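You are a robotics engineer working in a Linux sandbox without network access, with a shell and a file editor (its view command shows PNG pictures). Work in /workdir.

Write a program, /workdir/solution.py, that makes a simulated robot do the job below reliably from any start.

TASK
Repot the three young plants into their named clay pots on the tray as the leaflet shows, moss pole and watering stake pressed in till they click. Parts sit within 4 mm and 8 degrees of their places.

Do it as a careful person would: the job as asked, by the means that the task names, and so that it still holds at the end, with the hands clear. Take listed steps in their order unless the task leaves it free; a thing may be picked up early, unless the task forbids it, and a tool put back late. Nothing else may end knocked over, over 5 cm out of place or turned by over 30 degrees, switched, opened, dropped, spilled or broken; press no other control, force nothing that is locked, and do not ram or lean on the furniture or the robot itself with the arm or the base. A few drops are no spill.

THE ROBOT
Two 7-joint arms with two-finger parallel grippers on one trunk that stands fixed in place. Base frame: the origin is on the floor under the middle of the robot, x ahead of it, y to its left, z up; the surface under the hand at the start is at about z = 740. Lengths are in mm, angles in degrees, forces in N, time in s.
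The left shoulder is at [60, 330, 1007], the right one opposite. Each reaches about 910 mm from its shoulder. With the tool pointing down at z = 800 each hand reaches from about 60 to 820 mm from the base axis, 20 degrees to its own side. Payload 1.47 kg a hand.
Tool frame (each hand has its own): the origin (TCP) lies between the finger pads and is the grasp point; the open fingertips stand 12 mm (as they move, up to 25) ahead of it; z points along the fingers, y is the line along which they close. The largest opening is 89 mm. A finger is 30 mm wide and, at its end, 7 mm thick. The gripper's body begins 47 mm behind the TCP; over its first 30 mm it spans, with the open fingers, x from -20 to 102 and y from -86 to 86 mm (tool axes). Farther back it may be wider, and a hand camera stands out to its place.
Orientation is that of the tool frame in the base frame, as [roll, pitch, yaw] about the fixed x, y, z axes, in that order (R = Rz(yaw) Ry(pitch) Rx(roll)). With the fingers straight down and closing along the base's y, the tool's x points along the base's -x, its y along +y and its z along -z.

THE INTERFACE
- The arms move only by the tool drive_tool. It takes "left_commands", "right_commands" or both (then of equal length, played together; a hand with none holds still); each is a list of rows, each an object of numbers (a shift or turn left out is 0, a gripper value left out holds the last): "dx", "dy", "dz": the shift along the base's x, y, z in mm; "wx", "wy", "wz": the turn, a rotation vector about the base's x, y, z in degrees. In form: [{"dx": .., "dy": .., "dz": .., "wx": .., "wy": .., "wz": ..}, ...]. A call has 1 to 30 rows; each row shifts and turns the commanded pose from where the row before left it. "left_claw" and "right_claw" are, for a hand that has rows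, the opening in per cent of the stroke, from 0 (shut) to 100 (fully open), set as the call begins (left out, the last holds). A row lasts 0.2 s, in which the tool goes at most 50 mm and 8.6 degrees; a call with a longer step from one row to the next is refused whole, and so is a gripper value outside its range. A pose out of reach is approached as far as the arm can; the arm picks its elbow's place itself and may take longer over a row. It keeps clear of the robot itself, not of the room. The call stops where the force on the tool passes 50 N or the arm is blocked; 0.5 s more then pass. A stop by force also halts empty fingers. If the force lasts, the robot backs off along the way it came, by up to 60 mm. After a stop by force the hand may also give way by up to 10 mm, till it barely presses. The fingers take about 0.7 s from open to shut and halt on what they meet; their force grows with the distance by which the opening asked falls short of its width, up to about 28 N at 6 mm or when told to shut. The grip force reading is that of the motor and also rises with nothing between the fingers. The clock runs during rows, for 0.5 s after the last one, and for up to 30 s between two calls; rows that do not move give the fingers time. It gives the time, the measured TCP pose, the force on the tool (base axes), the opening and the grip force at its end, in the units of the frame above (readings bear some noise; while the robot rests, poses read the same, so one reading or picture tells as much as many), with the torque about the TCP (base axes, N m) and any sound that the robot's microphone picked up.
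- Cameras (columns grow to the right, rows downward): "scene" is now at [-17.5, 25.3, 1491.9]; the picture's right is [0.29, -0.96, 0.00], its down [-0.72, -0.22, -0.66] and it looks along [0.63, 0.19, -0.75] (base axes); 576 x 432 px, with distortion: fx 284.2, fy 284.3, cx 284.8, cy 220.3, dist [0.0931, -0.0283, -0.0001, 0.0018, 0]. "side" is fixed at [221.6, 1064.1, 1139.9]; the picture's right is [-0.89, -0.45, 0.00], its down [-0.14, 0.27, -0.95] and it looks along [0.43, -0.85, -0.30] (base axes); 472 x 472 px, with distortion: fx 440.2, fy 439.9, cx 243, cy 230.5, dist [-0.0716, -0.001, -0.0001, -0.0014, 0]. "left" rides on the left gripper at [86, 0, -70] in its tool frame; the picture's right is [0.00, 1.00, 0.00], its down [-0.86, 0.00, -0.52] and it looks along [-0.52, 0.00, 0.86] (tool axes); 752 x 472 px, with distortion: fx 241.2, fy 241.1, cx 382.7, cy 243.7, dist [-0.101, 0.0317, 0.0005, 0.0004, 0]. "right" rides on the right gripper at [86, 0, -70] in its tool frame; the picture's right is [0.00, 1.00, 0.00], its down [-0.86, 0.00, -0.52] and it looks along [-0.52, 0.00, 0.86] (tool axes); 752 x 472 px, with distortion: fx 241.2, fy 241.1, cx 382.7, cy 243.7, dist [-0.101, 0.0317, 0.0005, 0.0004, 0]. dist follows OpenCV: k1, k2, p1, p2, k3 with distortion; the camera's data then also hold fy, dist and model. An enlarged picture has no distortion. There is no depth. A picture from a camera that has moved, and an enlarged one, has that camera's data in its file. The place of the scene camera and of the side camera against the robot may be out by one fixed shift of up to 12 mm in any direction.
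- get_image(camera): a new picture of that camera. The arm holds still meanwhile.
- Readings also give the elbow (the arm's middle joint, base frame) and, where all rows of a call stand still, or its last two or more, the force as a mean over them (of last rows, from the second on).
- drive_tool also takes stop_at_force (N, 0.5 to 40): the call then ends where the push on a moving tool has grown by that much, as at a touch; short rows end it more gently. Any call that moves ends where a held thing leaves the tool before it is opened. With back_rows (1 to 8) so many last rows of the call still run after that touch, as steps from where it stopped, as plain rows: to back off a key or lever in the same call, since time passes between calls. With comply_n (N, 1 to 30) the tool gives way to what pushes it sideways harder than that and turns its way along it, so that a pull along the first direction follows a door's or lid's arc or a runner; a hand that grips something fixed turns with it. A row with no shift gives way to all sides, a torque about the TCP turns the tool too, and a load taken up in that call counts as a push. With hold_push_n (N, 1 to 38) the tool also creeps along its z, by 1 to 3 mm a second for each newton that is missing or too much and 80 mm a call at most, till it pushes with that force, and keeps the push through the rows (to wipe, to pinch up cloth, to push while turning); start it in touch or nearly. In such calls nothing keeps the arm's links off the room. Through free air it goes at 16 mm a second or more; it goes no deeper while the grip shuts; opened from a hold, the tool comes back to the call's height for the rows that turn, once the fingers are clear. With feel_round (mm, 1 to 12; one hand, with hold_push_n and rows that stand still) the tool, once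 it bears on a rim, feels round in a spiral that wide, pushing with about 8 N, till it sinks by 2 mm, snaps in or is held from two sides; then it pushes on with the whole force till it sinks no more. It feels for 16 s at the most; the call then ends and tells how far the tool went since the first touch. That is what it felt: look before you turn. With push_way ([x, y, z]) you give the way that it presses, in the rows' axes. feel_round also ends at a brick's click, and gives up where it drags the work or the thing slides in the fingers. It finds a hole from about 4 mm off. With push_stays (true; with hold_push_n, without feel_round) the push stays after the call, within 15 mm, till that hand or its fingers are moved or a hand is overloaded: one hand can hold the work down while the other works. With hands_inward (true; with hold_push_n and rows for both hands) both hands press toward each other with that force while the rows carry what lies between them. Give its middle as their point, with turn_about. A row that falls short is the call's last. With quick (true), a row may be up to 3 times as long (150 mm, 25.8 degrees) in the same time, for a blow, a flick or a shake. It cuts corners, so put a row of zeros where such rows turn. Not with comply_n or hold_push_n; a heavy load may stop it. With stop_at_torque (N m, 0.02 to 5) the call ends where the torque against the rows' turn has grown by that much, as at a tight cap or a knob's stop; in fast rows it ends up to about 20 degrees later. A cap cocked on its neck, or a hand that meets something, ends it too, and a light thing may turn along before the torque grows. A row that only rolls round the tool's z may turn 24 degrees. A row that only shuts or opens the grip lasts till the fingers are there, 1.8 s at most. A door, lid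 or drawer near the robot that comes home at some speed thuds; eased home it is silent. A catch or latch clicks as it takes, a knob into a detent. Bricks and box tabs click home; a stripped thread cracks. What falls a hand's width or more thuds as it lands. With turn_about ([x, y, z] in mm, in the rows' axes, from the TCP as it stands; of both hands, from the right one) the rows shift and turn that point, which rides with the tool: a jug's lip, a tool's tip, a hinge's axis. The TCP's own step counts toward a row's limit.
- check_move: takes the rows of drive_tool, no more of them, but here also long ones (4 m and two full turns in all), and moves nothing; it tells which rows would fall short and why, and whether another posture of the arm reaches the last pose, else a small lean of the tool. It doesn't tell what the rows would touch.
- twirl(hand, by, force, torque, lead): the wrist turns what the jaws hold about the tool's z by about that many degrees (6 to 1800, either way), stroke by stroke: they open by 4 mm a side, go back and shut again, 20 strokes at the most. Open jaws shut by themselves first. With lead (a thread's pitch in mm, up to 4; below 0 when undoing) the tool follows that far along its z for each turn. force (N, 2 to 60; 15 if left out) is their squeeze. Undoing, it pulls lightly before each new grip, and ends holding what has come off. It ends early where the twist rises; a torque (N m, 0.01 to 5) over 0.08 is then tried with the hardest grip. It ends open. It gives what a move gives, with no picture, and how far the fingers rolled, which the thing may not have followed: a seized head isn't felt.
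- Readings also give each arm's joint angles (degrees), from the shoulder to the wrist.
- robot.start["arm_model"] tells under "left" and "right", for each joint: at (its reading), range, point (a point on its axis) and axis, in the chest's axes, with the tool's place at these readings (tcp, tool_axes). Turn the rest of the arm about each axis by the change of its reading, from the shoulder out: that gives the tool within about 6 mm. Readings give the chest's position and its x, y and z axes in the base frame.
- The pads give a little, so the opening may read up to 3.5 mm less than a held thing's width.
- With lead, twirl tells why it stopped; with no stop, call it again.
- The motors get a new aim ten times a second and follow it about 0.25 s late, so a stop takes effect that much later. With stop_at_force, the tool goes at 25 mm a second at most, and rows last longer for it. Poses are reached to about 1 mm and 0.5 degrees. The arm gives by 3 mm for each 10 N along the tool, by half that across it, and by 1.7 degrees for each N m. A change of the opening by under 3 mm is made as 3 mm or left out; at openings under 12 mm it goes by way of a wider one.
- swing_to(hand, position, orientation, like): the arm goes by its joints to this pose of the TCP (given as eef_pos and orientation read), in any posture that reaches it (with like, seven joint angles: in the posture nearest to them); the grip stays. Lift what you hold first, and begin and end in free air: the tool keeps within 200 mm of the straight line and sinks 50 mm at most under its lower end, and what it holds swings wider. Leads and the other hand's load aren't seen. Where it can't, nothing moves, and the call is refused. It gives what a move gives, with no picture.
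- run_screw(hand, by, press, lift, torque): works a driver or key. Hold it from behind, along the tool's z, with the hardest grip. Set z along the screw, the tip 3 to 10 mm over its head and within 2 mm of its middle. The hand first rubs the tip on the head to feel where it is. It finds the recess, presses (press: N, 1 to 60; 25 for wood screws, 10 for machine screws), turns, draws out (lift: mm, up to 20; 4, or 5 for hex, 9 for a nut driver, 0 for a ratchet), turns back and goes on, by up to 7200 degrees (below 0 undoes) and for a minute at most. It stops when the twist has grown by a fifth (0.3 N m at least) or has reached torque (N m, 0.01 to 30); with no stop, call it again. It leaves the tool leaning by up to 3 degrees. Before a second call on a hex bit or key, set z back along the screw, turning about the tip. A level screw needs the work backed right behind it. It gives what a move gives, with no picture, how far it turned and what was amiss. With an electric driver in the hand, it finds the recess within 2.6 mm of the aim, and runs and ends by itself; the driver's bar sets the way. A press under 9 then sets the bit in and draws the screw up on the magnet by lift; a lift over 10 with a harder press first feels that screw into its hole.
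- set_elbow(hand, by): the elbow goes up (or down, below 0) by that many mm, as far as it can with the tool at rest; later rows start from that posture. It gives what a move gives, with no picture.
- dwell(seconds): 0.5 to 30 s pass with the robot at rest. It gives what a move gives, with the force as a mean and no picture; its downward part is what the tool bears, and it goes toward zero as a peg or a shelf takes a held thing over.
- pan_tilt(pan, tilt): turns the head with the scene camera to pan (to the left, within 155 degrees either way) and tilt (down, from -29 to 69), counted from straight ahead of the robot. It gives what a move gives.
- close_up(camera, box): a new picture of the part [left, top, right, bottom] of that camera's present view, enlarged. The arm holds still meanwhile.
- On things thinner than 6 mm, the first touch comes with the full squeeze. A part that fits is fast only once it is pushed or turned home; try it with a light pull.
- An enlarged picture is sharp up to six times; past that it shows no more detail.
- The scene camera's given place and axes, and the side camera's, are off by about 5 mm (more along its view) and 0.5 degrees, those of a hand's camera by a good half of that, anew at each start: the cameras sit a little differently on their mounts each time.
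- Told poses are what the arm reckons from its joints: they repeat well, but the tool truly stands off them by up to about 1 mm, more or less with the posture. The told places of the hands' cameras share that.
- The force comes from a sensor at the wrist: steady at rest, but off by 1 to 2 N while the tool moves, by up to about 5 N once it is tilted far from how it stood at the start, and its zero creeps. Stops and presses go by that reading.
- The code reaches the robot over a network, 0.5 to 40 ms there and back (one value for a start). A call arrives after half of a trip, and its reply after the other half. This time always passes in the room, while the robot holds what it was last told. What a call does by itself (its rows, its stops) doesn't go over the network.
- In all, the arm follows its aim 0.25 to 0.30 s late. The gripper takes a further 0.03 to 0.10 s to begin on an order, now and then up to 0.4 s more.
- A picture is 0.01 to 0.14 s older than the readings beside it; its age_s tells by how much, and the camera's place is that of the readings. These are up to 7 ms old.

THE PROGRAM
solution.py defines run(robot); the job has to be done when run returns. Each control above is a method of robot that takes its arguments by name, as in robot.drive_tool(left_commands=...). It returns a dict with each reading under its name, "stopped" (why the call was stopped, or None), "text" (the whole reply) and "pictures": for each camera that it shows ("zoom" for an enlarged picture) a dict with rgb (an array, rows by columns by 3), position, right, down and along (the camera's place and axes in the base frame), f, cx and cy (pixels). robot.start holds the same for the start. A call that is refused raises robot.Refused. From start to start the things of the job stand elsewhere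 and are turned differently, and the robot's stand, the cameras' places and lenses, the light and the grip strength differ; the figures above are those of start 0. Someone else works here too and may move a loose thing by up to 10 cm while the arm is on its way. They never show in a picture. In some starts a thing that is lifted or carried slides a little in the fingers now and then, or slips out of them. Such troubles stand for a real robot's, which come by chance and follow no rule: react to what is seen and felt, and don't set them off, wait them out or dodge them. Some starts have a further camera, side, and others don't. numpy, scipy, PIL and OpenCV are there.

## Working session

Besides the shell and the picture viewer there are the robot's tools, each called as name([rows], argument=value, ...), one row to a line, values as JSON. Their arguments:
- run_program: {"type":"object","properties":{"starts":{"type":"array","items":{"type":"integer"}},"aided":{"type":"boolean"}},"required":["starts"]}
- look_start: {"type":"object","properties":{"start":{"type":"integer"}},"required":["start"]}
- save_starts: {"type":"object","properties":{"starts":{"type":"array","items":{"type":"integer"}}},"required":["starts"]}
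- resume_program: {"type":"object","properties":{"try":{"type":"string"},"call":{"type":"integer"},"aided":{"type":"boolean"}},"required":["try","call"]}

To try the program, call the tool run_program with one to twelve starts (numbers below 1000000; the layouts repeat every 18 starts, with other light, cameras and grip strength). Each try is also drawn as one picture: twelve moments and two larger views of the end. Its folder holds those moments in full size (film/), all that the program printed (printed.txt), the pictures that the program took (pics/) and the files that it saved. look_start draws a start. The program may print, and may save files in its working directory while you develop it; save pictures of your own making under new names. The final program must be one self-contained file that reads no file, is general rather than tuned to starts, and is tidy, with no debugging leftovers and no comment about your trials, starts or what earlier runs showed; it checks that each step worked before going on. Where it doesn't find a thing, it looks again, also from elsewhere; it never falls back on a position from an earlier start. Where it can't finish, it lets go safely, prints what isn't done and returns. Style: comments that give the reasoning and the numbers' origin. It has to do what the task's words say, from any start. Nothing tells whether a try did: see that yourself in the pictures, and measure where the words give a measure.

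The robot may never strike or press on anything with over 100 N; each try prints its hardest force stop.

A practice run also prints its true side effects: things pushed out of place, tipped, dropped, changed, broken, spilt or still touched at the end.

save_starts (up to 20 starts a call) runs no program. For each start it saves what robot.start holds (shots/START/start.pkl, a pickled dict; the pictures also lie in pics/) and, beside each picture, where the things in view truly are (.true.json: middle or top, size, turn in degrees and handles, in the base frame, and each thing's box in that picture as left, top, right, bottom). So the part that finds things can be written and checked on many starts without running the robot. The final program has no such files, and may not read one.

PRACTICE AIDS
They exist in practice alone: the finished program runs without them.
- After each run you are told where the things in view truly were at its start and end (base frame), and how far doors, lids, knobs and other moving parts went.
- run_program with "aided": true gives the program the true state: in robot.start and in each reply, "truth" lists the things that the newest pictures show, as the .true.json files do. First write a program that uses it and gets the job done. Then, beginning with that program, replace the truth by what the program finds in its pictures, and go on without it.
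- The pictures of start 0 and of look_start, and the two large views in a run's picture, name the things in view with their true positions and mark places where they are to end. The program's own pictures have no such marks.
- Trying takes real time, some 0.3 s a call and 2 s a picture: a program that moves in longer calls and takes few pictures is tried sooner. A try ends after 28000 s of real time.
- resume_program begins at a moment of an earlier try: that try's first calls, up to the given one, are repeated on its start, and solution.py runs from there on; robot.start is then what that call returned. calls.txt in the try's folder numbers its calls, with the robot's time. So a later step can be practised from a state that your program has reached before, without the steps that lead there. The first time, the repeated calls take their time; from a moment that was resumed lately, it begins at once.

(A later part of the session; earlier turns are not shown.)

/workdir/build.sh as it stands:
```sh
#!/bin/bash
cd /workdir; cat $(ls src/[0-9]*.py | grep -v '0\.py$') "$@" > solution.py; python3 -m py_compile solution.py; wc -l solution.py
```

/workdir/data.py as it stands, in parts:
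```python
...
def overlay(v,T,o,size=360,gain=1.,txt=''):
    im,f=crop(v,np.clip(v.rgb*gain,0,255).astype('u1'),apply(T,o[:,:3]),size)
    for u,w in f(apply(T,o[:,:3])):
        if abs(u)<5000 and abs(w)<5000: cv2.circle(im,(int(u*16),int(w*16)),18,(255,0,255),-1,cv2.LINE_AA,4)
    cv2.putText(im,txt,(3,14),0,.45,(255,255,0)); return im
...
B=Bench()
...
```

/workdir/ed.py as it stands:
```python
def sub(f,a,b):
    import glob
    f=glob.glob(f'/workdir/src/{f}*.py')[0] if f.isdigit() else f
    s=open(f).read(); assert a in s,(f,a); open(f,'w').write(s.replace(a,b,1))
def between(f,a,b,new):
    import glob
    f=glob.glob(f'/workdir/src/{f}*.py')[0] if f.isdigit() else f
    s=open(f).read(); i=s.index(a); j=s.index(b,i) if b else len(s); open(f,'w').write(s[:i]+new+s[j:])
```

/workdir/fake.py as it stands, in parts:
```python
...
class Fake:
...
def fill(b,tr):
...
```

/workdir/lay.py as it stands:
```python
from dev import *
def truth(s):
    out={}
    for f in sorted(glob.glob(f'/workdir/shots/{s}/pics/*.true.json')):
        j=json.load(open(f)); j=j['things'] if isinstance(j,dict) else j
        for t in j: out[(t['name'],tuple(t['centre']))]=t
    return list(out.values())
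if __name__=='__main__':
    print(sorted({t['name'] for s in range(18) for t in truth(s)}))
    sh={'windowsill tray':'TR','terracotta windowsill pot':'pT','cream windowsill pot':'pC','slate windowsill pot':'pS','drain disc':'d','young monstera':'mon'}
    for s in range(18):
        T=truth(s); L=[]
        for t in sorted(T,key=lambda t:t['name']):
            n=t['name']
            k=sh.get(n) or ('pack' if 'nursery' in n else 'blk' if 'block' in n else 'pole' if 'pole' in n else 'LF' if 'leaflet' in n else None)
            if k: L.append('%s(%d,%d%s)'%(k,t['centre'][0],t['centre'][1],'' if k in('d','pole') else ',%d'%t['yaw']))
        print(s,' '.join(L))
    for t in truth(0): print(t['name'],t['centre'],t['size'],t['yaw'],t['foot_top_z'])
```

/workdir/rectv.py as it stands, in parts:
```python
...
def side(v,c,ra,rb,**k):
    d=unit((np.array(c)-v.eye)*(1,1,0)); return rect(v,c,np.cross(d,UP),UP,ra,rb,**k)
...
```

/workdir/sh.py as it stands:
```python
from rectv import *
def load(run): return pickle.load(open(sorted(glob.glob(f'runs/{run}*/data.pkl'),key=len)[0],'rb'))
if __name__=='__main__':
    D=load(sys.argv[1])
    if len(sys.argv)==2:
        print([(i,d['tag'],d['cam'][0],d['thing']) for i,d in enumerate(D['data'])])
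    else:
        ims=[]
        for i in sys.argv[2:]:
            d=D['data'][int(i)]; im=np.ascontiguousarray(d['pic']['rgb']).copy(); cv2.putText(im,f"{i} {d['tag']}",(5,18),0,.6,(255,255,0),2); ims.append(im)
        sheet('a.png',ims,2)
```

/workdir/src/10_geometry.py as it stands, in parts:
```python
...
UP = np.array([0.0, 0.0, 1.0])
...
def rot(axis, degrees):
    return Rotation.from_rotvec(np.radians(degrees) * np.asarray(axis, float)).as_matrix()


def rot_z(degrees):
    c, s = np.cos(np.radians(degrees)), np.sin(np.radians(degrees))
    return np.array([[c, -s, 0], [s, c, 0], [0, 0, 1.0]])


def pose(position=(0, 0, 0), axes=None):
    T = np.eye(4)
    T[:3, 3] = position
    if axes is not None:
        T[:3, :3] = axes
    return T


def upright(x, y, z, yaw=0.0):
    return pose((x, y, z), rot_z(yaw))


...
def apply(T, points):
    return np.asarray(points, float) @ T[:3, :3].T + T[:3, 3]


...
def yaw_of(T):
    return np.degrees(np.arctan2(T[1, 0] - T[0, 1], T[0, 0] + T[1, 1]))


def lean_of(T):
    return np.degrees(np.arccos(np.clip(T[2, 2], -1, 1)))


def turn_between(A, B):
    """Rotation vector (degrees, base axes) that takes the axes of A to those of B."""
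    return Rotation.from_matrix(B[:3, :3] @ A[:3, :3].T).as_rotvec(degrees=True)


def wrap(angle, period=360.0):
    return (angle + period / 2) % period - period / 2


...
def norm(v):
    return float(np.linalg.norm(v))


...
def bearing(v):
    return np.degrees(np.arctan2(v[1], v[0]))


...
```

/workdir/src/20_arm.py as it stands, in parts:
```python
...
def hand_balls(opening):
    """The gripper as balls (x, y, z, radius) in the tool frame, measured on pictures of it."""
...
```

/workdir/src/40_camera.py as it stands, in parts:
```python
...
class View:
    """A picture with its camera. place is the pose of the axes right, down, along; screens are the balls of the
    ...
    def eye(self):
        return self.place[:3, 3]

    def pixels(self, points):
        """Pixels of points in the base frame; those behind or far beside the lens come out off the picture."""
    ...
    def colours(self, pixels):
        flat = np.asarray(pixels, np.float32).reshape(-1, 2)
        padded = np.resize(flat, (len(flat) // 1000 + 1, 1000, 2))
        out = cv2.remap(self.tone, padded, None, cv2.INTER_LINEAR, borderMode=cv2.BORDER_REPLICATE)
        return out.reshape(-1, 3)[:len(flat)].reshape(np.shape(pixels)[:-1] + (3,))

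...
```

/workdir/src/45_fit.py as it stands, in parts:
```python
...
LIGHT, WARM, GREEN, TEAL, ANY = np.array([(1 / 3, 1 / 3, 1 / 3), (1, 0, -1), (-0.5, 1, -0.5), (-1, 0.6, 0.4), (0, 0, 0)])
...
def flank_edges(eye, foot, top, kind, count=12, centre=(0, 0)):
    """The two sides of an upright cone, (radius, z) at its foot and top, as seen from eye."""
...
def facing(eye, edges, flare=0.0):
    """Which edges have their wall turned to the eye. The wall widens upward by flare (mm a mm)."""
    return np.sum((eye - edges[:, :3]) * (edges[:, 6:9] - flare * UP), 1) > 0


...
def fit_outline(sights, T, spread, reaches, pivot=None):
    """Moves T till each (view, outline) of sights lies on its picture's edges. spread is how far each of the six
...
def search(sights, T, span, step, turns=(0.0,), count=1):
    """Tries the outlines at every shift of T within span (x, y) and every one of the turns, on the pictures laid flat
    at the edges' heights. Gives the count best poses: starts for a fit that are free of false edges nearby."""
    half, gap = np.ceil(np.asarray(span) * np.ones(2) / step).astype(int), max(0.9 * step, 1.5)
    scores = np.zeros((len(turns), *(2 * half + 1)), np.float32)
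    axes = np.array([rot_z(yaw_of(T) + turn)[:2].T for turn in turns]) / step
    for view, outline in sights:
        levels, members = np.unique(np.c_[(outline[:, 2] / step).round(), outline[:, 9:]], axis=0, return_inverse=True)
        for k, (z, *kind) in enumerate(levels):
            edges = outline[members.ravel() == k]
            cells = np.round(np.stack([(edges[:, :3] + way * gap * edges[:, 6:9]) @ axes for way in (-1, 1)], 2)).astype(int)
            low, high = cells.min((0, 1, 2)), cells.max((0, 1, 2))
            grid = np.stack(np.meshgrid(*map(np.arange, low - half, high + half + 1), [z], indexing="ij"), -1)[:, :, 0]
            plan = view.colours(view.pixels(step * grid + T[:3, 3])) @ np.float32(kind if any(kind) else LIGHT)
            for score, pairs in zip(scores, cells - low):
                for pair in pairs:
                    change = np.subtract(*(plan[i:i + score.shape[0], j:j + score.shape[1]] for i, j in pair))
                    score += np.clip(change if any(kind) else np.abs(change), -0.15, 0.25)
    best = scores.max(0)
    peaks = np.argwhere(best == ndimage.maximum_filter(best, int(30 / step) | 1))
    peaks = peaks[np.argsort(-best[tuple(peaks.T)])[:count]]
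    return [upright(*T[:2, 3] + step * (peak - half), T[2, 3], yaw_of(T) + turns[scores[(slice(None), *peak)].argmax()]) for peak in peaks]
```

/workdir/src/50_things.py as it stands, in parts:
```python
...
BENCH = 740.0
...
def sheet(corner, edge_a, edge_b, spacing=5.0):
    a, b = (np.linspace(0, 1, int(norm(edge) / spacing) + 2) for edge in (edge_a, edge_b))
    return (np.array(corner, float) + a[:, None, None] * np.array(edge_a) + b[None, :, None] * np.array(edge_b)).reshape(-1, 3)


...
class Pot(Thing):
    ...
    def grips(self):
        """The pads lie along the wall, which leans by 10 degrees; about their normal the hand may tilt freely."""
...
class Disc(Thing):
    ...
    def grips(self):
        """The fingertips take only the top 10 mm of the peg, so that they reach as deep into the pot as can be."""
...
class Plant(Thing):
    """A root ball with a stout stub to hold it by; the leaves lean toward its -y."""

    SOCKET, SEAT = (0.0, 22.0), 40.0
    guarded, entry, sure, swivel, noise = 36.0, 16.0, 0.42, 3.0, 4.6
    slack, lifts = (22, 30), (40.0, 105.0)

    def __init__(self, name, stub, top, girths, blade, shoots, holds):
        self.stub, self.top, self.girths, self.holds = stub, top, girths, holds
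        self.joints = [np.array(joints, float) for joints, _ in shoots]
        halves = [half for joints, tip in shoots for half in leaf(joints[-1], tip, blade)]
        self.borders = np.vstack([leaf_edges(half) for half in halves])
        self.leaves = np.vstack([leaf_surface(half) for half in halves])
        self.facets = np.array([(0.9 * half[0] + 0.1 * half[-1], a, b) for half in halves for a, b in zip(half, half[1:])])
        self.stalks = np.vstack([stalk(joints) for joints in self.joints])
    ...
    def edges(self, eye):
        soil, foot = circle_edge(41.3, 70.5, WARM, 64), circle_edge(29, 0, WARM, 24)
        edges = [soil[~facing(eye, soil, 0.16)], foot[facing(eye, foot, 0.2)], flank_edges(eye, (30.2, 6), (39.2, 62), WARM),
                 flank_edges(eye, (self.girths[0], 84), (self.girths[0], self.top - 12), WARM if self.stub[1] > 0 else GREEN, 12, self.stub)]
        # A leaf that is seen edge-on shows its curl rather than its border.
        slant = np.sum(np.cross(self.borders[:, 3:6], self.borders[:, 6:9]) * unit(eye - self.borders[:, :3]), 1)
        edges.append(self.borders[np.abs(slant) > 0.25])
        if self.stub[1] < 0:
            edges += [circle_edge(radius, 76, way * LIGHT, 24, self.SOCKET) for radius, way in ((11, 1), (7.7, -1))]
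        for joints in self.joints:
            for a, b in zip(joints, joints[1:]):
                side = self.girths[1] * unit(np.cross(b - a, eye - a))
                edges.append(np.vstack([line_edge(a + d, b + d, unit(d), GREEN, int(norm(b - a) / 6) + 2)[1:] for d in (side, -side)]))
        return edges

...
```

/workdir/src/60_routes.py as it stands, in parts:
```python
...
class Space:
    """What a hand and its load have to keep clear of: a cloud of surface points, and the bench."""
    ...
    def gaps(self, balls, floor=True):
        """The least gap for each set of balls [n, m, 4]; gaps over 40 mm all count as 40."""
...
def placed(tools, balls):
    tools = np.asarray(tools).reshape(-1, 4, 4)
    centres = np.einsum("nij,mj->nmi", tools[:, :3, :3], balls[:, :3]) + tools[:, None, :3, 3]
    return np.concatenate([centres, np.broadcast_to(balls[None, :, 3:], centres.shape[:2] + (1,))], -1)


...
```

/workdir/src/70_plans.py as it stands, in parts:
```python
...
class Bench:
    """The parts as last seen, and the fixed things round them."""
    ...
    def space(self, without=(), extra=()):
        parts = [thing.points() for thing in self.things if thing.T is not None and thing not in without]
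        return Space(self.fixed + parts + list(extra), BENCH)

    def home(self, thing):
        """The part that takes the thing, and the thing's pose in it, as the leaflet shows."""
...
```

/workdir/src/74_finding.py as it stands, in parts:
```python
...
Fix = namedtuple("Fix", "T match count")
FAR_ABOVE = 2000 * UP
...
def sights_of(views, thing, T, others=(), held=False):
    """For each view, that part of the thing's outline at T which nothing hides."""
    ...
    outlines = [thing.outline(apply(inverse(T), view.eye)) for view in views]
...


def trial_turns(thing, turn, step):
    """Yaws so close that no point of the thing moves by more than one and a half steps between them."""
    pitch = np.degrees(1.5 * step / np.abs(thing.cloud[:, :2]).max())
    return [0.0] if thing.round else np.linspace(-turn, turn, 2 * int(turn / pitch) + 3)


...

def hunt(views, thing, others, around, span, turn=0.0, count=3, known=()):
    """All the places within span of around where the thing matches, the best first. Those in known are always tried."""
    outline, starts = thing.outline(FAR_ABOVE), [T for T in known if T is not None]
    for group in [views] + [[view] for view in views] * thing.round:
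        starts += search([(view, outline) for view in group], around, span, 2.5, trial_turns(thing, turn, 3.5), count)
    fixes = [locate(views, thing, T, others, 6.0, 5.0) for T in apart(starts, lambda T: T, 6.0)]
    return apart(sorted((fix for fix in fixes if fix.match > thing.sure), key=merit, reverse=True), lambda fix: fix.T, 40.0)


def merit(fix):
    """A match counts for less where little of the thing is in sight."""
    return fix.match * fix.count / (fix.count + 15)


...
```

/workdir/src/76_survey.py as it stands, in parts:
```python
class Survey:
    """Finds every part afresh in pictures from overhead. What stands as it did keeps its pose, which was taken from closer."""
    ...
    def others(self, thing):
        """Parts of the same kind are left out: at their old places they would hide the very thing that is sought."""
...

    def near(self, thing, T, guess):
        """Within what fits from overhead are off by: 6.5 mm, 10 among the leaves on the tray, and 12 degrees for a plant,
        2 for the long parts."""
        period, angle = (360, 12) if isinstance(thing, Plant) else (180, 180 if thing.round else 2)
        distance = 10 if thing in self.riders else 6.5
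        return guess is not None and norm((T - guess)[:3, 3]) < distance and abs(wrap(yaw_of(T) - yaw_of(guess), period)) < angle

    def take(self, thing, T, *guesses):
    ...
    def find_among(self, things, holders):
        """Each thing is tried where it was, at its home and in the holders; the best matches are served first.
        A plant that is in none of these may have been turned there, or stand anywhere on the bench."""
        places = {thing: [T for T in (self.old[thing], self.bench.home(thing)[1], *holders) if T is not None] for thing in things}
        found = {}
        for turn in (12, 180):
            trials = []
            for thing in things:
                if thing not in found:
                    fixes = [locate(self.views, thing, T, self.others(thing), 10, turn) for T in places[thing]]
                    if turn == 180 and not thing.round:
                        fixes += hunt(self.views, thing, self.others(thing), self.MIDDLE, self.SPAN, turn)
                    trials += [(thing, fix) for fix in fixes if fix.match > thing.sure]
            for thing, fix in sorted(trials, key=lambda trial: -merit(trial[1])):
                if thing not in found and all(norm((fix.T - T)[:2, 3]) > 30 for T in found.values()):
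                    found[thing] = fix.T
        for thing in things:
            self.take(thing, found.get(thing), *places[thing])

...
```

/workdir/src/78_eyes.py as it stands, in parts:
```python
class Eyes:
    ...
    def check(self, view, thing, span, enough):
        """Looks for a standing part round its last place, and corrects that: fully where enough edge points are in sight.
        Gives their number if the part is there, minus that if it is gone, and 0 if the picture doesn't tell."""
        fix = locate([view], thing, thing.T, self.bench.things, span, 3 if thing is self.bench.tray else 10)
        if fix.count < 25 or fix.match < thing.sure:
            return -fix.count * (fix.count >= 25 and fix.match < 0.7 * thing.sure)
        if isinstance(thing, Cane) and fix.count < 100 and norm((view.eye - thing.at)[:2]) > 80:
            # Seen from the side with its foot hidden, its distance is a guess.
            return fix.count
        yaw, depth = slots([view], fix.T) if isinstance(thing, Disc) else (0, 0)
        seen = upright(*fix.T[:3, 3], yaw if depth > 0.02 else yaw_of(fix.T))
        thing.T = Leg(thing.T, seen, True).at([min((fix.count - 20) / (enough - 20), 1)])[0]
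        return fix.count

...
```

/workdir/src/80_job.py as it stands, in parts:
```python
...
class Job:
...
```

```bash
cd /workdir && rm -rf src_old6 && cp -r src src_old6 && cat > e6.py <<'EOF'
from ed import *
between('45','    half, gap = np.ceil','',
'''    half, gap = np.ceil(np.asarray(span) * np.ones(2) / step).astype(int), max(0.9 * step, 1.5)
    scores = np.zeros((len(turns), *(2 * half + 1)), np.float32)
    axes = np.array([(rot_z(turn) @ T[:3, :3])[:2].T for turn in turns]) / step
    for view, outline in sights:
        levels, members = np.unique(np.c_[(outline[:, :3] @ T[2, :3] / step).round(), outline[:, 9:]], axis=0, return_inverse=True)
        for k, (z, *kind) in enumerate(levels):
            edges = outline[members.ravel() == k]
            cells = np.round(np.stack([(edges[:, :3] + way * gap * edges[:, 6:9]) @ axes for way in (-1, 1)], 2)).astype(int)
            low, high = cells.min((0, 1, 2)), cells.max((0, 1, 2))
            grid = np.stack(np.meshgrid(*map(np.arange, low - half, high + half + 1), [z], indexing="ij"), -1)[:, :, 0]
            plan = view.colours(view.pixels(step * grid + T[:3, 3])) @ np.float32(kind if any(kind) else LIGHT)
            for score, pairs in zip(scores, cells - low):
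                for pair in pairs:
                    change = np.subtract(*(plan[i:i + score.shape[0], j:j + score.shape[1]] for i, j in pair))
                    score += np.clip(change if any(kind) else np.abs(change), -0.15, 0.25)
    best = scores.max(0)
    peaks = np.argwhere(best == ndimage.maximum_filter(best, int(30 / step) | 1))
    peaks = peaks[np.argsort(-best[tuple(peaks.T)])[:count]]
    return [pose(T[:3, 3] + step * np.r_[peak - half, 0], rot_z(turns[scores[(slice(None), *peak)].argmax()]) @ T[:3, :3]) for peak in peaks]
''')
EOF
python3 e6.py && ./build.sh && cat dev.py rectv.py | head -40
cat > t56.py <<'EOF'
from data import *
import time,sys
FALL=pose((0,0,29.6),rot((0,1,0),80.8))
ims=[]
for run in ('028_start28','028_start1','029_start30','029_start32'):
    D=pickle.load(open(f'lie_{run}.pkl','rb')); views=[View(*v) for v in D['views']][:3]
    for v,x in zip(views,D['views']): v.rgb=np.ascontiguousarray(x[0]['rgb'])
    for t,T in zip(B.things,D['belief']): t.T=T
    plant=B.plants[0 if 'monst' in D['true']['name'] else 1]; plant.T=None
    print(run,D['true']['centre'],D['true']['yaw'])
    t0=time.time(); T=Survey.MIDDLE@FALL
    o=plant.outline(FAR_ABOVE@T[:3,:3]); o=o[o[:,2]<72]
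    starts=search([(v,o) for v in views],T,Survey.SPAN,5,range(0,360,15),12); print(len(o),round(time.time()-t0,1))
    for S in starts:
        s=[(v,o[o[:,2]<72]) for v,o in sights_of(views,plant,S,B.things)]; n=sum(len(o) for v,o in s)
        if n<20: print('  hidden'); continue
        F,m=fit_outline(s,S,(8,8,0,0,0,15),(12,6,3),apply(S,35*UP))
        print('  ',apply(S,35*UP).round(),round(bearing(S[:3,2])),'->',apply(F,35*UP).round(),round(bearing(F[:3,2])),round(m,2),n)
    print(round(time.time()-t0,1))
EOF
python3 t56.py
```

```text
2110 solution.py
import glob,json,pickle,os,sys,time
for _f in sorted(glob.glob('/workdir/src/[0-9]*.py')):
    if not _f.endswith('0.py'): exec(compile(open(_f).read(),_f,'exec'))
np.set_printoptions(precision=2,suppress=True,linewidth=170)
def loadpic(f):
    c=json.load(open(f[:-4]+'.json')); c['rgb']=cv2.imread(f)[...,::-1]; return c
def start(s): return pickle.load(open(f'/workdir/shots/{s}/start.pkl','rb'))
def toolof(r,h): return pose(r[h+'_eef_pos'],Rotation.from_euler('xyz',r[h+'_orientation'],degrees=True).as_matrix())
def save(f,rgb): cv2.imwrite(f,np.clip(rgb,0,255).astype('u1')[...,::-1])
from dev import *
def rect(v,o,a,b,ra,rb,S=5,gain=1):
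    g=np.stack(np.meshgrid(np.arange(*ra,1/S),np.arange(rb[1],rb[0],-1/S)),-1); P=np.array(o,float)+g[...,:1]*np.array(a)+g[...,1:]*np.array(b)
    im=np.clip(cv2.remap(v.rgb,v.pixels(P).astype('f4'),None,cv2.INTER_CUBIC)*1.*gain,0,255).astype('u1'); ov=im.copy()
    for t in range(-300,300,10):
        x=int(round((t-ra[0])*S)); y=int(round((rb[1]-t)*S)); cv2.line(ov,(x,0),(x,9999),(0,255,255)); cv2.line(ov,(0,y),(9999,y),(0,255,255))
    im=cv2.addWeighted(im,.72,ov,.28,0)
    for t in range(-300,300,20):
        x=int(round((t-ra[0])*S)); y=int(round((rb[1]-t)*S)); cv2.putText(im,str(t),(x+1,10),0,.38,(255,255,0)); cv2.putText(im,str(t),(0,y-1),0,.38,(255,255,0))
    return im
def side(v,c,ra,rb,**k):
    d=unit((np.array(c)-v.eye)*(1,1,0)); return rect(v,c,np.cross(d,UP),UP,ra,rb,**k)
def top(v,c,r,**k): return rect(v,c,(0,-1,0),(1,0,0),(-r,r),(-r,r),**k)
def sheet(f,ims,cols=3):
    rows=[]
    for k in range(0,len(ims),cols):
        H=max(i.shape[0] for i in ims[k:k+cols]); rows.append(np.hstack([np.pad(i,((0,H-i.shape[0]),(0,4),(0,0))) for i in ims[k:k+cols]]))
    W=max(r.shape[1] for r in rows); save(f,np.vstack([np.pad(r,((0,4),(0,W-r.shape[1]),(0,0))) for r in rows]))
028_start28 [543.0, 465.0, 795.0] -72.0
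68 0.2
   [ 555. -350.  775.] 90 -> [ 551. -354.  775.] 83 0.61 147
   [ 605. -340.  775.] -90 -> [ 603. -343.  775.] -87 0.5 139
   [ 605. -355.  775.] 90 -> [ 606. -361.  775.] 101 0.54 148
   [ 555. -385.  775.] 90 -> [ 558. -384.  775.] 99 0.54 136
   [ 805. -390.  775.] -90 -> [ 803. -383.  775.] -86 0.28 136
   [ 655. -335.  775.] -90 -> [ 655. -336.  775.] -95 0.46 138
   [476. 438. 775.] 105 -> [476. 442. 775.] 111 0.46 206
   [ 800. -425.  775.] -90 -> [ 801. -427.  775.] -89 0.31 136
   [473. 449. 775.] 15 -> [475. 447. 775.] 15 0.77 202
   [ 555. -320.  775.] -90 -> [ 555. -312.  775.] -91 0.38 154
   [ 649. -367.  775.] 75 -> [ 650. -367.  775.] 81 0.45 142
   [485. 450. 775.] 180 -> [484. 449. 775.] 180 0.31 206
0.8
028_start1 [593.0, 344.0, 794.0] 34.0
68 0.2
   [623. 280. 775.] 120 -> [623. 278. 775.] 118 0.68 202
   [609. 291. 775.] -45 -> [615. 289. 775.] -44 0.48 198
   [550. -85. 775.] 0 -> [547. -83. 775.] 1 0.43 184
   [577. -86. 775.] 165 -> [577. -84. 775.] 175 0.43 173
   [575. -85. 775.] 0 -> [579. -84. 775.] -1 0.4 169
   [619. 297. 775.] -75 -> [618. 293. 775.] -83 0.48 201
   [615. 315. 775.] -90 -> [610. 320. 775.] -86 0.46 199
   [552. -86. 775.] 165 -> [548. -83. 775.] 175 0.37 172
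   [725. 190. 775.] 90 -> [730. 190. 775.] 91 0.65 37
   [719. 212. 775.] -75 -> [720. 222. 775.] -78 0.54 62
   [ 755. -455.  775.] -90 -> [ 753. -454.  775.] -88 0.35 135
   [725.  50. 775.] 90 -> [725.  48. 775.] 84 0.36 69
0.8
029_start30 [534.0, 476.0, 794.0] 116.0
68 0.2
   [595. 523. 775.] -150 -> [593. 522. 775.] -148 0.95 195
   [ 555. -385.  775.] 90 -> [ 558. -382.  775.] 99 0.57 128
   [ 555. -350.  775.] 90 -> [ 551. -352.  775.] 81 0.62 139
   [574. 504. 775.] 45 -> [573. 505. 775.] 48 0.37 205
   [ 555. -335.  775.] -90 -> [ 558. -327.  775.] -95 0.42 142
   [ 800. -365.  775.] -90 -> [ 800. -363.  775.] -84 0.28 136
   [ 800. -405.  775.] -90 -> [ 800. -406.  775.] -84 0.29 136
   [ 650. -315.  775.] -90 -> [ 652. -311.  775.] -87 0.38 143
   [ 755. -405.  775.] -90 -> [ 754. -407.  775.] -91 0.46 136
   [721. 336. 775.] -135 -> [724. 334. 775.] -149 0.34 40
   [ 605. -340.  775.] -90 -> [ 604. -341.  775.] -90 0.53 136
   [ 605. -355.  775.] 90 -> [ 604. -358.  775.] 90 0.56 139
0.9
029_start32 [430.0, 422.0, 784.0] 157.0
68 0.2
   [420. 345. 775.] 90 -> [422. 344. 775.] 90 0.68 194
   [ 555. -350.  775.] 90 -> [ 550. -354.  775.] 84 0.66 133
   [426. 357. 775.] -105 -> [423. 357. 775.] -104 0.54 187
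   [ 605. -340.  775.] -90 -> [ 603. -340.  775.] -88 0.52 140
   [ 605. -355.  775.] 90 -> [ 605. -359.  775.] 101 0.54 146
   [ 655. -340.  775.] -90 -> [ 655. -341.  775.] -93 0.46 139
   [ 805. -420.  775.] -90 -> [ 801. -428.  775.] -89 0.31 136
   [ 555. -320.  775.] -90 -> [ 553. -312.  775.] -88 0.38 168
   [ 649. -367.  775.] 75 -> [ 650. -365.  775.] 82 0.49 146
   [ 550. -360.  775.] -90 -> [ 550. -360.  775.] -82 0.44 139
   [417. 360. 775.] -60 -> [419. 361. 775.] -66 0.42 186
   [795. 345. 775.] 90 -> [798. 344. 775.] 89 0.32 86
0.9
```

```bash
cd /workdir && cat > e7.py <<'EOF'
from ed import *
between('74','def trial_turns','def hunt','''def trial_turns(thing, T, turn, step):
    """Yaws so close that no point of the thing moves by more than one and a half steps between them."""
    pitch = np.degrees(1.5 * step / np.abs(thing.cloud @ T[:2, :3].T).max())
    return [0.0] if thing.round else np.linspace(-turn, turn, 2 * int(turn / pitch) + 3)


def locate(views, thing, T, others, span=12.0, turn=8.0):
    """The thing within span (mm) of T, at the same height and turned about the vertical by turn (degrees) at most.
    The count tells how many edge points are in sight."""
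    step = max(span / 12, 1.0)
    for stage in ("search", "fit"):
        sights = sights_of(views, thing, T, others)
        count = sum(len(outline) for _, outline in sights)
        if count < 20:
            return Fix(T, 0.0, count)
        if stage == "search":
            T = search(sights, T, span, step, trial_turns(thing, T, turn, step))[0]
    rolls = 4 * is_fallen(T)
    return Fix(*fit_outline(sights, T, (4, 4, rolls / 4, rolls, rolls, 4 * (not thing.round)), (2.0 * step, 2.0, 1.5)), count)


''')
sub('74','trial_turns(thing, turn, 3.5)','trial_turns(thing, around, turn, 3.5)')
sub('74','def merit(fix):','''def hunt_fallen(views, plant, others, around, span):
    """The places where the plant matches lying on its side. Its root ball is sought first, which looks the same
    however it has rolled."""
    def ball_of(outline):
        return outline[outline[:, 2] < 72]

    def fitted(T, part, spread):
        sights = [(view, part(outline)) for view, outline in sights_of(views, plant, T, others)]
        return Fix(*fit_outline(sights, T, spread, (12, 6, 3), apply(T, 35 * UP)), sum(len(outline) for _, outline in sights))

    around = around @ Plant.FALLEN
    outline = ball_of(plant.outline(FAR_ABOVE @ around[:3, :3]))
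    balls = [fitted(T, ball_of, (8, 8, 0, 0, 0, 15)) for T in search([(view, outline) for view in views], around, span, 5.0, range(0, 360, 15), 40)]
    fixes = [fitted(ball.T @ upright(0, 0, 0, roll), np.array, (4, 4, 1, 6, 6, 6))
             for ball in sorted(balls, key=merit)[-3:] for roll in range(0, 360, 15)]
    return [locate(views, plant, fix.T, others, 4.0, 2.0) for fix in sorted(fixes, key=merit)[-2:]]


def merit(fix):''')
sub('10','def turn_between','''def is_fallen(T):
    return T[2, 2] < 0.5


def turn_between''')
sub('50','''    SOCKET, SEAT = (0.0, 22.0), 40.0
''','''    SOCKET, SEAT = (0.0, 22.0), 40.0
    # Toppled, it lies on the flank of its root ball, which flares by 9.2 degrees from a radius of 30 mm.
    FALLEN = pose((0, 0, 29.6), rot((0, 1, 0), 80.8))
''')
EOF
python3 e7.py && ./build.sh
cat > t57.py <<'EOF'
from data import *
import time,sys
ims=[]
for run in ('028_start28','028_start1','029_start30','029_start32'):
    D=pickle.load(open(f'lie_{run}.pkl','rb')); views=[View(*v) for v in D['views']][:3]
    for v,x in zip(views,D['views']): v.rgb=np.ascontiguousarray(x[0]['rgb'])
    for t,T in zip(B.things,D['belief']): t.T=T
    plant=B.plants[0 if 'monst' in D['true']['name'] else 1]; plant.T=None
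    print(run,D['true'])
    for p in B.plants:
        t0=time.time()
        fs=hunt_fallen(views,p,[t for t in B.things if not isinstance(t,Plant)],Survey.MIDDLE,Survey.SPAN)
        for f in fs: print('  ',p.name,p is plant,apply(f.T,(0,-9.2,p.cloud[:,2].max()/2)).round(),'lean',round(lean_of(f.T)),'head',round(bearing(f.T[:3,2])),'down az',round(bearing(-f.T[2,:3])),round(f.match,2),f.count,round(time.time()-t0,1))
        if p is plant:
            f=max(fs,key=merit)
            for v,o in sights_of(views,p,f.T): ims.append(overlay(v,f.T,o,440))
sheet('a.png',ims,3)
EOF
python3 t57.py
```

```text
2136 solution.py
028_start28 {'name': 'young money tree', 'centre': [543.0, 465.0, 795.0], 'size': [104.0, 102.0, 217.0], 'yaw': -72.0, 'tilt': 80, 'foot_top_z': [718.0, 873.0]}
   monstera False [545. 473. 793.] lean 80 head 15 down az 138 0.35 939 7.0
   monstera False [545. 475. 788.] lean 79 head 14 down az 176 0.38 921 7.0
   money tree True [543. 466. 794.] lean 80 head 16 down az 79 0.67 692 6.4
   money tree True [543. 466. 794.] lean 80 head 16 down az 79 0.67 693 6.4
   elephant ear False [564. 468. 779.] lean 80 head 14 down az -82 0.35 866 6.2
   elephant ear False [559. 470. 795.] lean 81 head 12 down az 123 0.34 880 6.2
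028_start1 {'name': 'young money tree', 'centre': [593.0, 344.0, 794.0], 'size': [104.0, 102.0, 217.0], 'yaw': 34.0, 'tilt': 80, 'foot_top_z': [706.0, 882.0]}
   monstera False [593. 350. 793.] lean 78 head 119 down az 11 0.29 903 7.2
   monstera False [595. 352. 784.] lean 83 head 118 down az 2 0.3 861 7.2
   money tree True [594. 343. 795.] lean 80 head 119 down az 54 0.73 898 6.6
   money tree True [594. 343. 795.] lean 80 head 119 down az 54 0.73 898 6.6
   elephant ear False [584. 361. 790.] lean 79 head 121 down az -18 0.32 864 5.6
   elephant ear False [585. 365. 781.] lean 81 head 117 down az -47 0.32 881 5.6
029_start30 {'name': 'young money tree', 'centre': [534.0, 476.0, 794.0], 'size': [104.0, 102.0, 217.0], 'yaw': 116.0, 'tilt': 80, 'foot_top_z': [706.0, 882.0]}
   monstera False [532. 478. 783.] lean 79 head -150 down az -142 0.4 917 6.1
   monstera False [532. 478. 784.] lean 77 head -149 down az -140 0.4 935 6.1
   money tree True [536. 481. 794.] lean 81 head -148 down az 124 0.83 942 5.7
   money tree True [536. 481. 794.] lean 81 head -148 down az 124 0.83 943 5.7
   elephant ear False [514. 480. 791.] lean 82 head -146 down az 23 0.38 837 5.9
   elephant ear False [514. 483. 791.] lean 79 head -147 down az 2 0.41 855 5.9
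029_start32 {'name': 'young monstera', 'centre': [430.0, 422.0, 784.0], 'size': [87.0, 100.0, 225.0], 'yaw': 157.0, 'tilt': 80, 'foot_top_z': [707.0, 862.0]}
   monstera True [431. 421. 783.] lean 81 head 90 down az -20 0.62 879 6.9
   monstera True [431. 421. 783.] lean 82 head 90 down az -20 0.62 883 6.9
   money tree False [431. 416. 778.] lean 83 head 89 down az -27 0.36 816 6.2
   money tree False [433. 415. 780.] lean 83 head 88 down az -14 0.39 875 6.2
   elephant ear False [427. 436. 779.] lean 84 head 91 down az -39 0.45 805 6.0
   elephant ear False [430. 435. 787.] lean 79 head 90 down az -30 0.49 764 6.0
```

View /workdir/a.png

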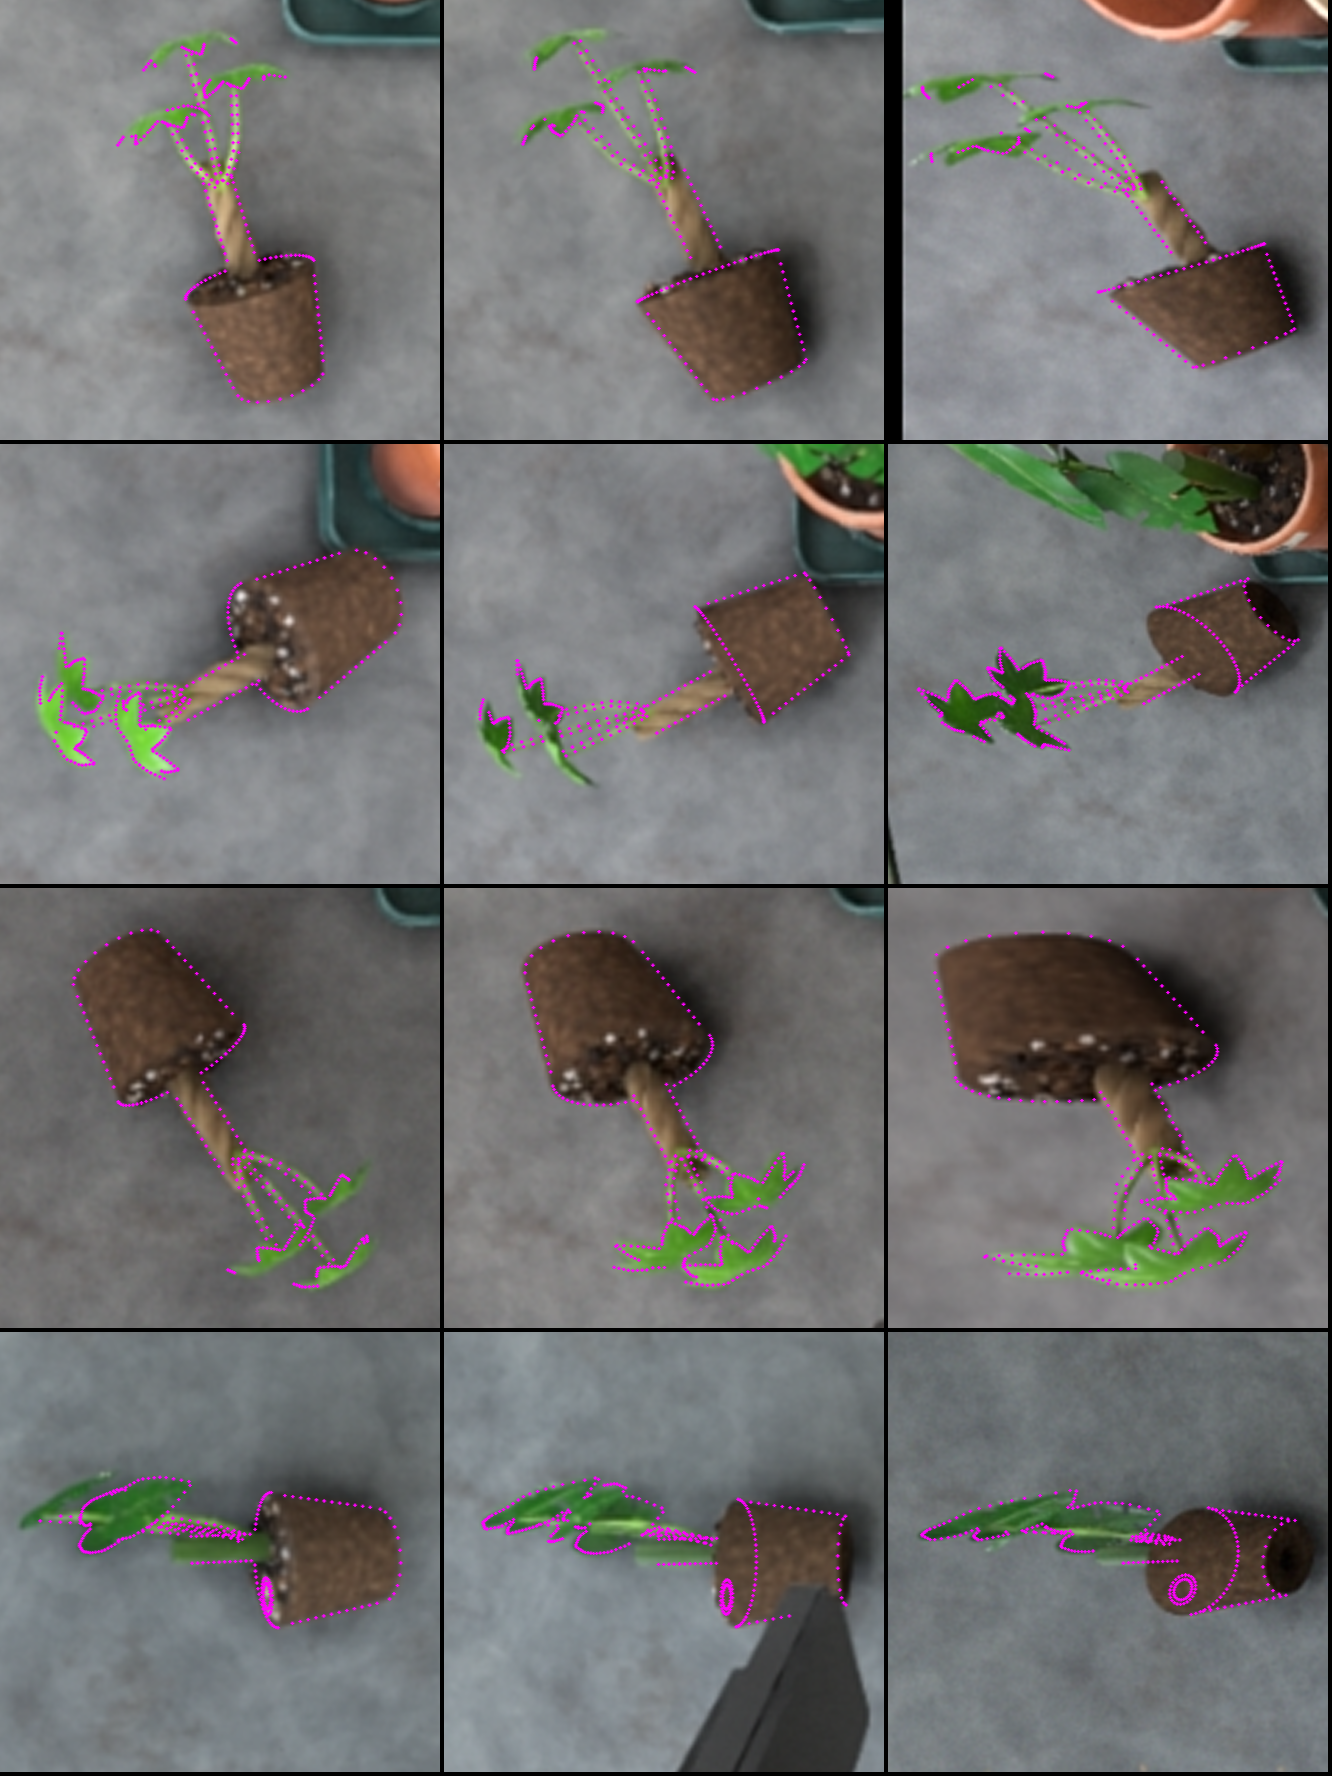

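```bash
cd /workdir && cat > e8.py <<'EOF'
from ed import *
sub('50','''        edges = [soil[~facing(eye, soil, 0.16)], foot[facing(eye, foot, 0.2)], flank_edges(eye, (30.2, 6), (39.2, 62), WARM),
''','''        edges = [soil[facing(eye, soil, 0.16) == (eye[2] < 70)], foot[facing(eye, foot, 0.2) == (eye[2] > 0)],
                 flank_edges(eye, (30.2, 6), (39.2, 62), WARM),
''')
sub('50','if self.stub[1] < 0:','if self.stub[1] < 0 and eye[2] > 90:')
sub('76','''        period, angle = (360, 12) if isinstance(thing, Plant) else (180, 180 if thing.round else 2)
        distance = 10 if thing in self.riders else 6.5
        return guess is not None and norm((T - guess)[:3, 3]) < distance and abs(wrap(yaw_of(T) - yaw_of(guess), period)) < angle
''','''        period, angle = (360, 12) if isinstance(thing, Plant) else (180, 180 if thing.round else 2)
        distance = 10 if thing in self.riders else 6.5
        return guess is not None and norm((T - guess)[:3, 3]) < distance and abs(wrap(norm(turn_between(T, guess)), period)) < angle
''')
sub('76','''or stand anywhere on the bench."""''','''or stand or lie anywhere on the bench."""''')
sub('76','''                    fixes = [locate(self.views, thing, T, self.others(thing), 10, turn) for T in places[thing]]
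                    if turn == 180 and not thing.round:
                        fixes += hunt(self.views, thing, self.others(thing), self.MIDDLE, self.SPAN, turn)
''','''                    others = self.others(thing)
                    fixes = [locate(self.views, thing, T, others, 10, turn) for T in places[thing] if turn < 180 or not is_fallen(T)]
                    if turn == 180 and isinstance(thing, Plant):
                        fixes += hunt(self.views, thing, others, self.MIDDLE, self.SPAN, turn)
                        fixes += hunt_fallen(self.views, thing, others, self.MIDDLE, self.SPAN)
''')
sub('78','''        seen = upright(*fix.T[:3, 3], yaw if depth > 0.02 else yaw_of(fix.T))
''','''        seen = upright(*fix.T[:3, 3], yaw) if depth > 0.02 else fix.T
''')
EOF
python3 e8.py && ./build.sh && cat t10.py && cat > t58.py <<'EOF'
from fake import *
import sys
rng=np.random.default_rng(int(sys.argv[1]))
class E:
    def __init__(s,j): pass
Eyes=E
for it in range(int(sys.argv[2])):
    n=int(rng.integers(18)); r=Fake(n); j=Job(r); b=j.bench; fill(b,truth(n)); k=it%3 if len(sys.argv)<4 else int(sys.argv[3])
    for t in (*b.pots,*b.discs,*b.plants[k+1:]): t.T=b.home(t)[1]
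    p=b.plants[k]; sp=b.space([p])
    while True:
        h,roll=rng.uniform(-180,180,2); T=upright(rng.uniform(380,720),rng.uniform(-250,560),BENCH,h)@Plant.FALLEN@upright(0,0,0,roll)
        if sp.gaps(placed(T,p.balls),floor=False)[0]>5 and apply(T,p.cloud)[:,2].min()>BENCH-2: break
    p.T=T; t0=time.time(); ms=j.plan(p)
    print(n,p.name,T[:2,3].round(),'head',round(h),'down az',round(bearing(-T[2,:3])),[(m.hand.name[0],round(bearing(m.grip[:3,2])),round(180-lean_of(m.grip))) for m in ms] or 'NONE',round(time.time()-t0),flush=True)
EOF
(timeout 550 python3 t58.py 1 24 > o10a.txt 2>&1 &) ; timeout 550 python3 t58.py 2 24 > o10b.txt 2>&1; sleep 5; cat o10a.txt o10b.txt | sort -k2,2 | cut -c1-150
```

```text
2139 solution.py
from fake import *
import dev
G=dev.Job.__init__.__globals__
def describe(m):
    z=m.grip[:3,2]; return '%s%d/%d'%(m.hand.name[0].upper(),round(bearing(z)),round(np.degrees(np.arccos(-z[2]))))
class FakeSurvey:
    def __init__(s,b,v): s.b=b; s.views=v; s.old={t:t.T for t in b.things}
    def missing(s):
        if s.b.tray.T is None: fill(s.b,truth(N))
        s.seen={t:t.T for t in s.b.things}
        if s.b.is_home(s.b.canes[1]) and not DONE:
            DONE.append(1)
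            for p in s.b.plants: s.seen[p]=p.T@upright(0,0,0,7)
        return []
DONE=[]
_g=Job.straighten
def st(s,p):
    _g(s,p); print(' turn',p.name[:4],describe(s.move) if abs(s.bench.skew(p))<1 else 'FAILED',end=';')
Job.straighten=st
G['Survey']=FakeSurvey
Eyes.look=lambda s,h:(None,None); Eyes.has_slid=Eyes.find=Eyes.watch=lambda *a:None
def rl(s):
    if s.unread: s.job.park_both(); s.unread.clear()
Eyes.read_labels=rl
Hand.opening=property(lambda h:h.gape if h.gape else h.rig.move.width)
_feel=Hand.feel
def feel(h,goal,force,step=5.):
    if 1<step<=3 and h.load is not None:
        if step==3 and not h.load.drop*h.rig.move.final: goal=shifted(goal,9*UP)
        if step==3: _feel(h,goal,force,step)
        else: h.clicked=True
        return True
    return _feel(h,goal,force,step)
Hand.feel=feel
_put=Job.put
def put(s,move):
    t=move.thing; print(' ',t.name[:4],describe(move),'' if move.final else 'STOP',end=';'); _put(s,move)
Job.put=put
if __name__=='__main__':
  for N in map(int,sys.argv[1:]):
    DONE.clear(); print('start',N,end=''); T0=time.process_time(); f=Fake(N); run(f); print('   cpu',round(time.process_time()-T0),'t',round(f.t),flush=True)
1 elephant ear [435. 536.] head 15 down az 80 NONE 0
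1 elephant ear [452. 423.] head -92 down az -97 [('l', -81, 30)] 2
1 elephant ear [532.   8.] head -159 down az -173 NONE 0
10 elephant ear [432. 170.] head 54 down az -163 NONE 0
11 elephant ear [432. 163.] head -123 down az -163 NONE 0
12 elephant ear [ 452. -143.] head -152 down az 4 [('l', -2, 77), ('l', -81, 30)] 5
12 elephant ear [488. 499.] head 141 down az -99 [('l', -81, 60)] 1
13 elephant ear [409. -44.] head 172 down az -41 [('l', -21, 72), ('l', -81, 30)] 2
3 elephant ear [476. -76.] head 79 down az -121 [('l', -81, 45), ('l', -81, 30)] 3
4 elephant ear [508.  91.] head 71 down az 134 NONE 0
6 elephant ear [442. 239.] head -109 down az 118 NONE 0
6 elephant ear [538. 413.] head -106 down az 87 NONE 0
7 elephant ear [395. 255.] head -148 down az 126 NONE 0
7 elephant ear [512. 391.] head -100 down az -22 [('l', -81, 60)] 1
9 elephant ear [583. 551.] head -125 down az 24 [('l', -21, 72), ('l', -81, 30)] 1
9 elephant ear [616. 172.] head 171 down az -45 [('l', -81, 60)] 1
1 money tree [468. 368.] head -88 down az 154 [('r', -180, 60), ('l', 45, 75)] 4
10 money tree [437.  40.] head -97 down az 156 [('r', 120, 85)] 1
11 money tree [518. 539.] head 17 down az -105 [('l', -75, 75), ('l', 45, 75)] 12
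11 money tree [643. 391.] head 28 down az -170 [('l', 165, 75), ('l', 45, 75)] 4
11 money tree [661. 467.] head 62 down az -151 [('l', -180, 75), ('l', 45, 75)] 4
12 money tree [394. 317.] head -153 down az -88 [('r', -150, 60), ('l', 60, 85)] 7
14 money tree [517. -11.] head -126 down az -167 [('r', -150, 60), ('l', 60, 85)] 6
15 money tree [609. 212.] head -168 down az 113 [('l', 105, 85)] 1
17 money tree [535. 292.] head -157 down az 113 [('l', 75, 85), ('l', 45, 75)] 8
2 money tree [614. 200.] head 167 down az 98 [('l', 45, 75)] 2
4 money tree [431. 100.] head 57 down az -22 [('l', 0, 60)] 1
5 money tree [503. 366.] head 110 down az -47 [('l', 0, 75)] 1
6 money tree [382. 273.] head -10 down az 81 [('l', 45, 75)] 1
6 money tree [631. 538.] head 166 down az -76 [('l', -90, 75), ('l', 45, 75)] 20
7 money tree [640.  80.] head 171 down az -33 [('l', 15, 75), ('l', 45, 75)] 8
9 money tree [469. 358.] head -35 down az 107 [('l', 120, 85)] 1
0 monstera [451. 206.] head 166 down az 159 [('l', 129, 84), ('l', 45, 85)] 3
0 monstera [643. 179.] head 167 down az -14 [('l', 45, 75), ('l', 45, 85)] 6
1 monstera [654. 417.] head -41 down az 19 [('l', 45, 85)] 1
10 monstera [432.  66.] head 141 down az 93 [('l', 45, 85)] 1
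11 monstera [447. 557.] head -57 down az -16 [('l', -40, 60), ('l', 2, 84)] 1
12 monstera [431. 141.] head 110 down az -167 [('l', 177, 80), ('l', 45, 85)] 1
12 monstera [685. 426.] head 73 down az 16 [('l', 2, 84)] 0
13 monstera [480. 373.] head 2 down az -103 NONE 0
14 monstera [402. 422.] head -140 down az 110 [('l', 45, 85)] 1
15 monstera [399. -27.] head 82 down az 112 [('l', 129, 84), ('l', 45, 85)] 1
2 monstera [590. 160.] head 90 down az -27 [('l', -40, 60), ('l', 45, 85)] 6
5 monstera [445. 400.] head 66 down az -103 [('l', -90, 45), ('l', 45, 85)] 2
5 monstera [463. 235.] head 167 down az -176 [('l', 129, 84), ('l', 45, 85)] 15
8 monstera [487.   4.] head -107 down az 78 [('r', 129, 84), ('l', 45, 85)] 2
8 monstera [563.  17.] head -170 down az -91 [('r', -90, 45), ('l', 45, 85)] 4
9 monstera [448. 550.] head -38 down az -159 [('l', -90, 45), ('l', 45, 85)] 2
```

```bash
cd /workdir && cat > t59.py <<'EOF'
from dev import *
b=Bench()
def test(p,azs,tilts=(75,85,95),rolls=(180,0)):
  own=Space([p.cloud],-1000)
  for az in azs:
    out=[]
    for roll in rolls:
      best=None
      for tilt in tilts:
        for h in (100,103,106,109):
          for beyond in (9,13):
           for lean in (0,4.5):
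            p.holds=[((az,),tilt,roll,h,beyond,0,lean,0)]; g,w,_=next(p.grips())
            op=hand_balls(w+22); tools=np.array([g@pose((0,0,-d)) for d in range(0,72,6)])
            gap=own.gaps(placed(tools,op)).min()
            c=(min(gap,6)+beyond/8-w/6,tilt,h,beyond,lean,w,round(gap,1))
            if best is None or c>best: best=c
      out.append((roll,best[1:]))
    print(p.name,az,out)
test(b.plants[2],(45,60,75,90,99,110,125,140,155,170,177,183,195,210,-120))
test(b.plants[0],(-120,-105,-90,-75,90),rolls=(180,))
EOF
python3 t59.py | cut -c1-200 | sed 's/np.float64//g'
```

```text
elephant ear 45 [(180, (95, 100, 13, 4.5, 26, (9.0))), (0, (95, 100, 13, 4.5, 26, (9.0)))]
elephant ear 60 [(180, (95, 100, 13, 0, 24, (9.2))), (0, (95, 100, 13, 0, 24, (9.2)))]
elephant ear 75 [(180, (95, 100, 13, 0, 22, (9.3))), (0, (95, 100, 13, 0, 22, (9.3)))]
elephant ear 90 [(180, (95, 103, 13, 4.5, 20, (10.8))), (0, (95, 103, 13, 4.5, 20, (10.8)))]
elephant ear 99 [(180, (95, 103, 13, 0, 18, (11.0))), (0, (95, 103, 13, 0, 18, (11.0)))]
elephant ear 110 [(180, (95, 103, 13, 4.5, 19, (10.9))), (0, (95, 103, 13, 4.5, 19, (10.9)))]
elephant ear 125 [(180, (95, 100, 13, 4.5, 21, (8.2))), (0, (95, 100, 13, 4.5, 21, (8.2)))]
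elephant ear 140 [(180, (95, 103, 13, 0, 23, (10.8))), (0, (95, 103, 13, 0, 23, (10.8)))]
elephant ear 155 [(180, (95, 103, 13, 4.5, 24, (11.1))), (0, (95, 103, 13, 4.5, 24, (11.1)))]
elephant ear 170 [(180, (95, 100, 13, 0, 23, (8.1))), (0, (95, 100, 13, 0, 23, (8.1)))]
elephant ear 177 [(180, (95, 100, 13, 4.5, 23, (8.8))), (0, (95, 100, 13, 4.5, 23, (8.8)))]
elephant ear 183 [(180, (95, 103, 13, 4.5, 24, (11.0))), (0, (95, 103, 13, 4.5, 24, (11.0)))]
elephant ear 195 [(180, (95, 106, 13, 4.5, 26, (11.0))), (0, (95, 106, 13, 4.5, 26, (11.0)))]
elephant ear 210 [(180, (95, 100, 13, 0, 26, (7.5))), (0, (95, 100, 13, 0, 26, (7.5)))]
elephant ear -120 [(180, (85, 100, 13, 0, 24, (9.9))), (0, (85, 100, 13, 0, 24, (9.9)))]
monstera -120 [(180, (95, 100, 13, 4.5, 31, (7.5)))]
monstera -105 [(180, (95, 100, 9, 4.5, 30, (6.7)))]
monstera -90 [(180, (95, 106, 9, 0, 32, (11.3)))]
monstera -75 [(180, (95, 100, 9, 4.5, 30, (6.7)))]
monstera 90 [(180, (95, 100, 13, 4.5, 38, (7.5)))]
```

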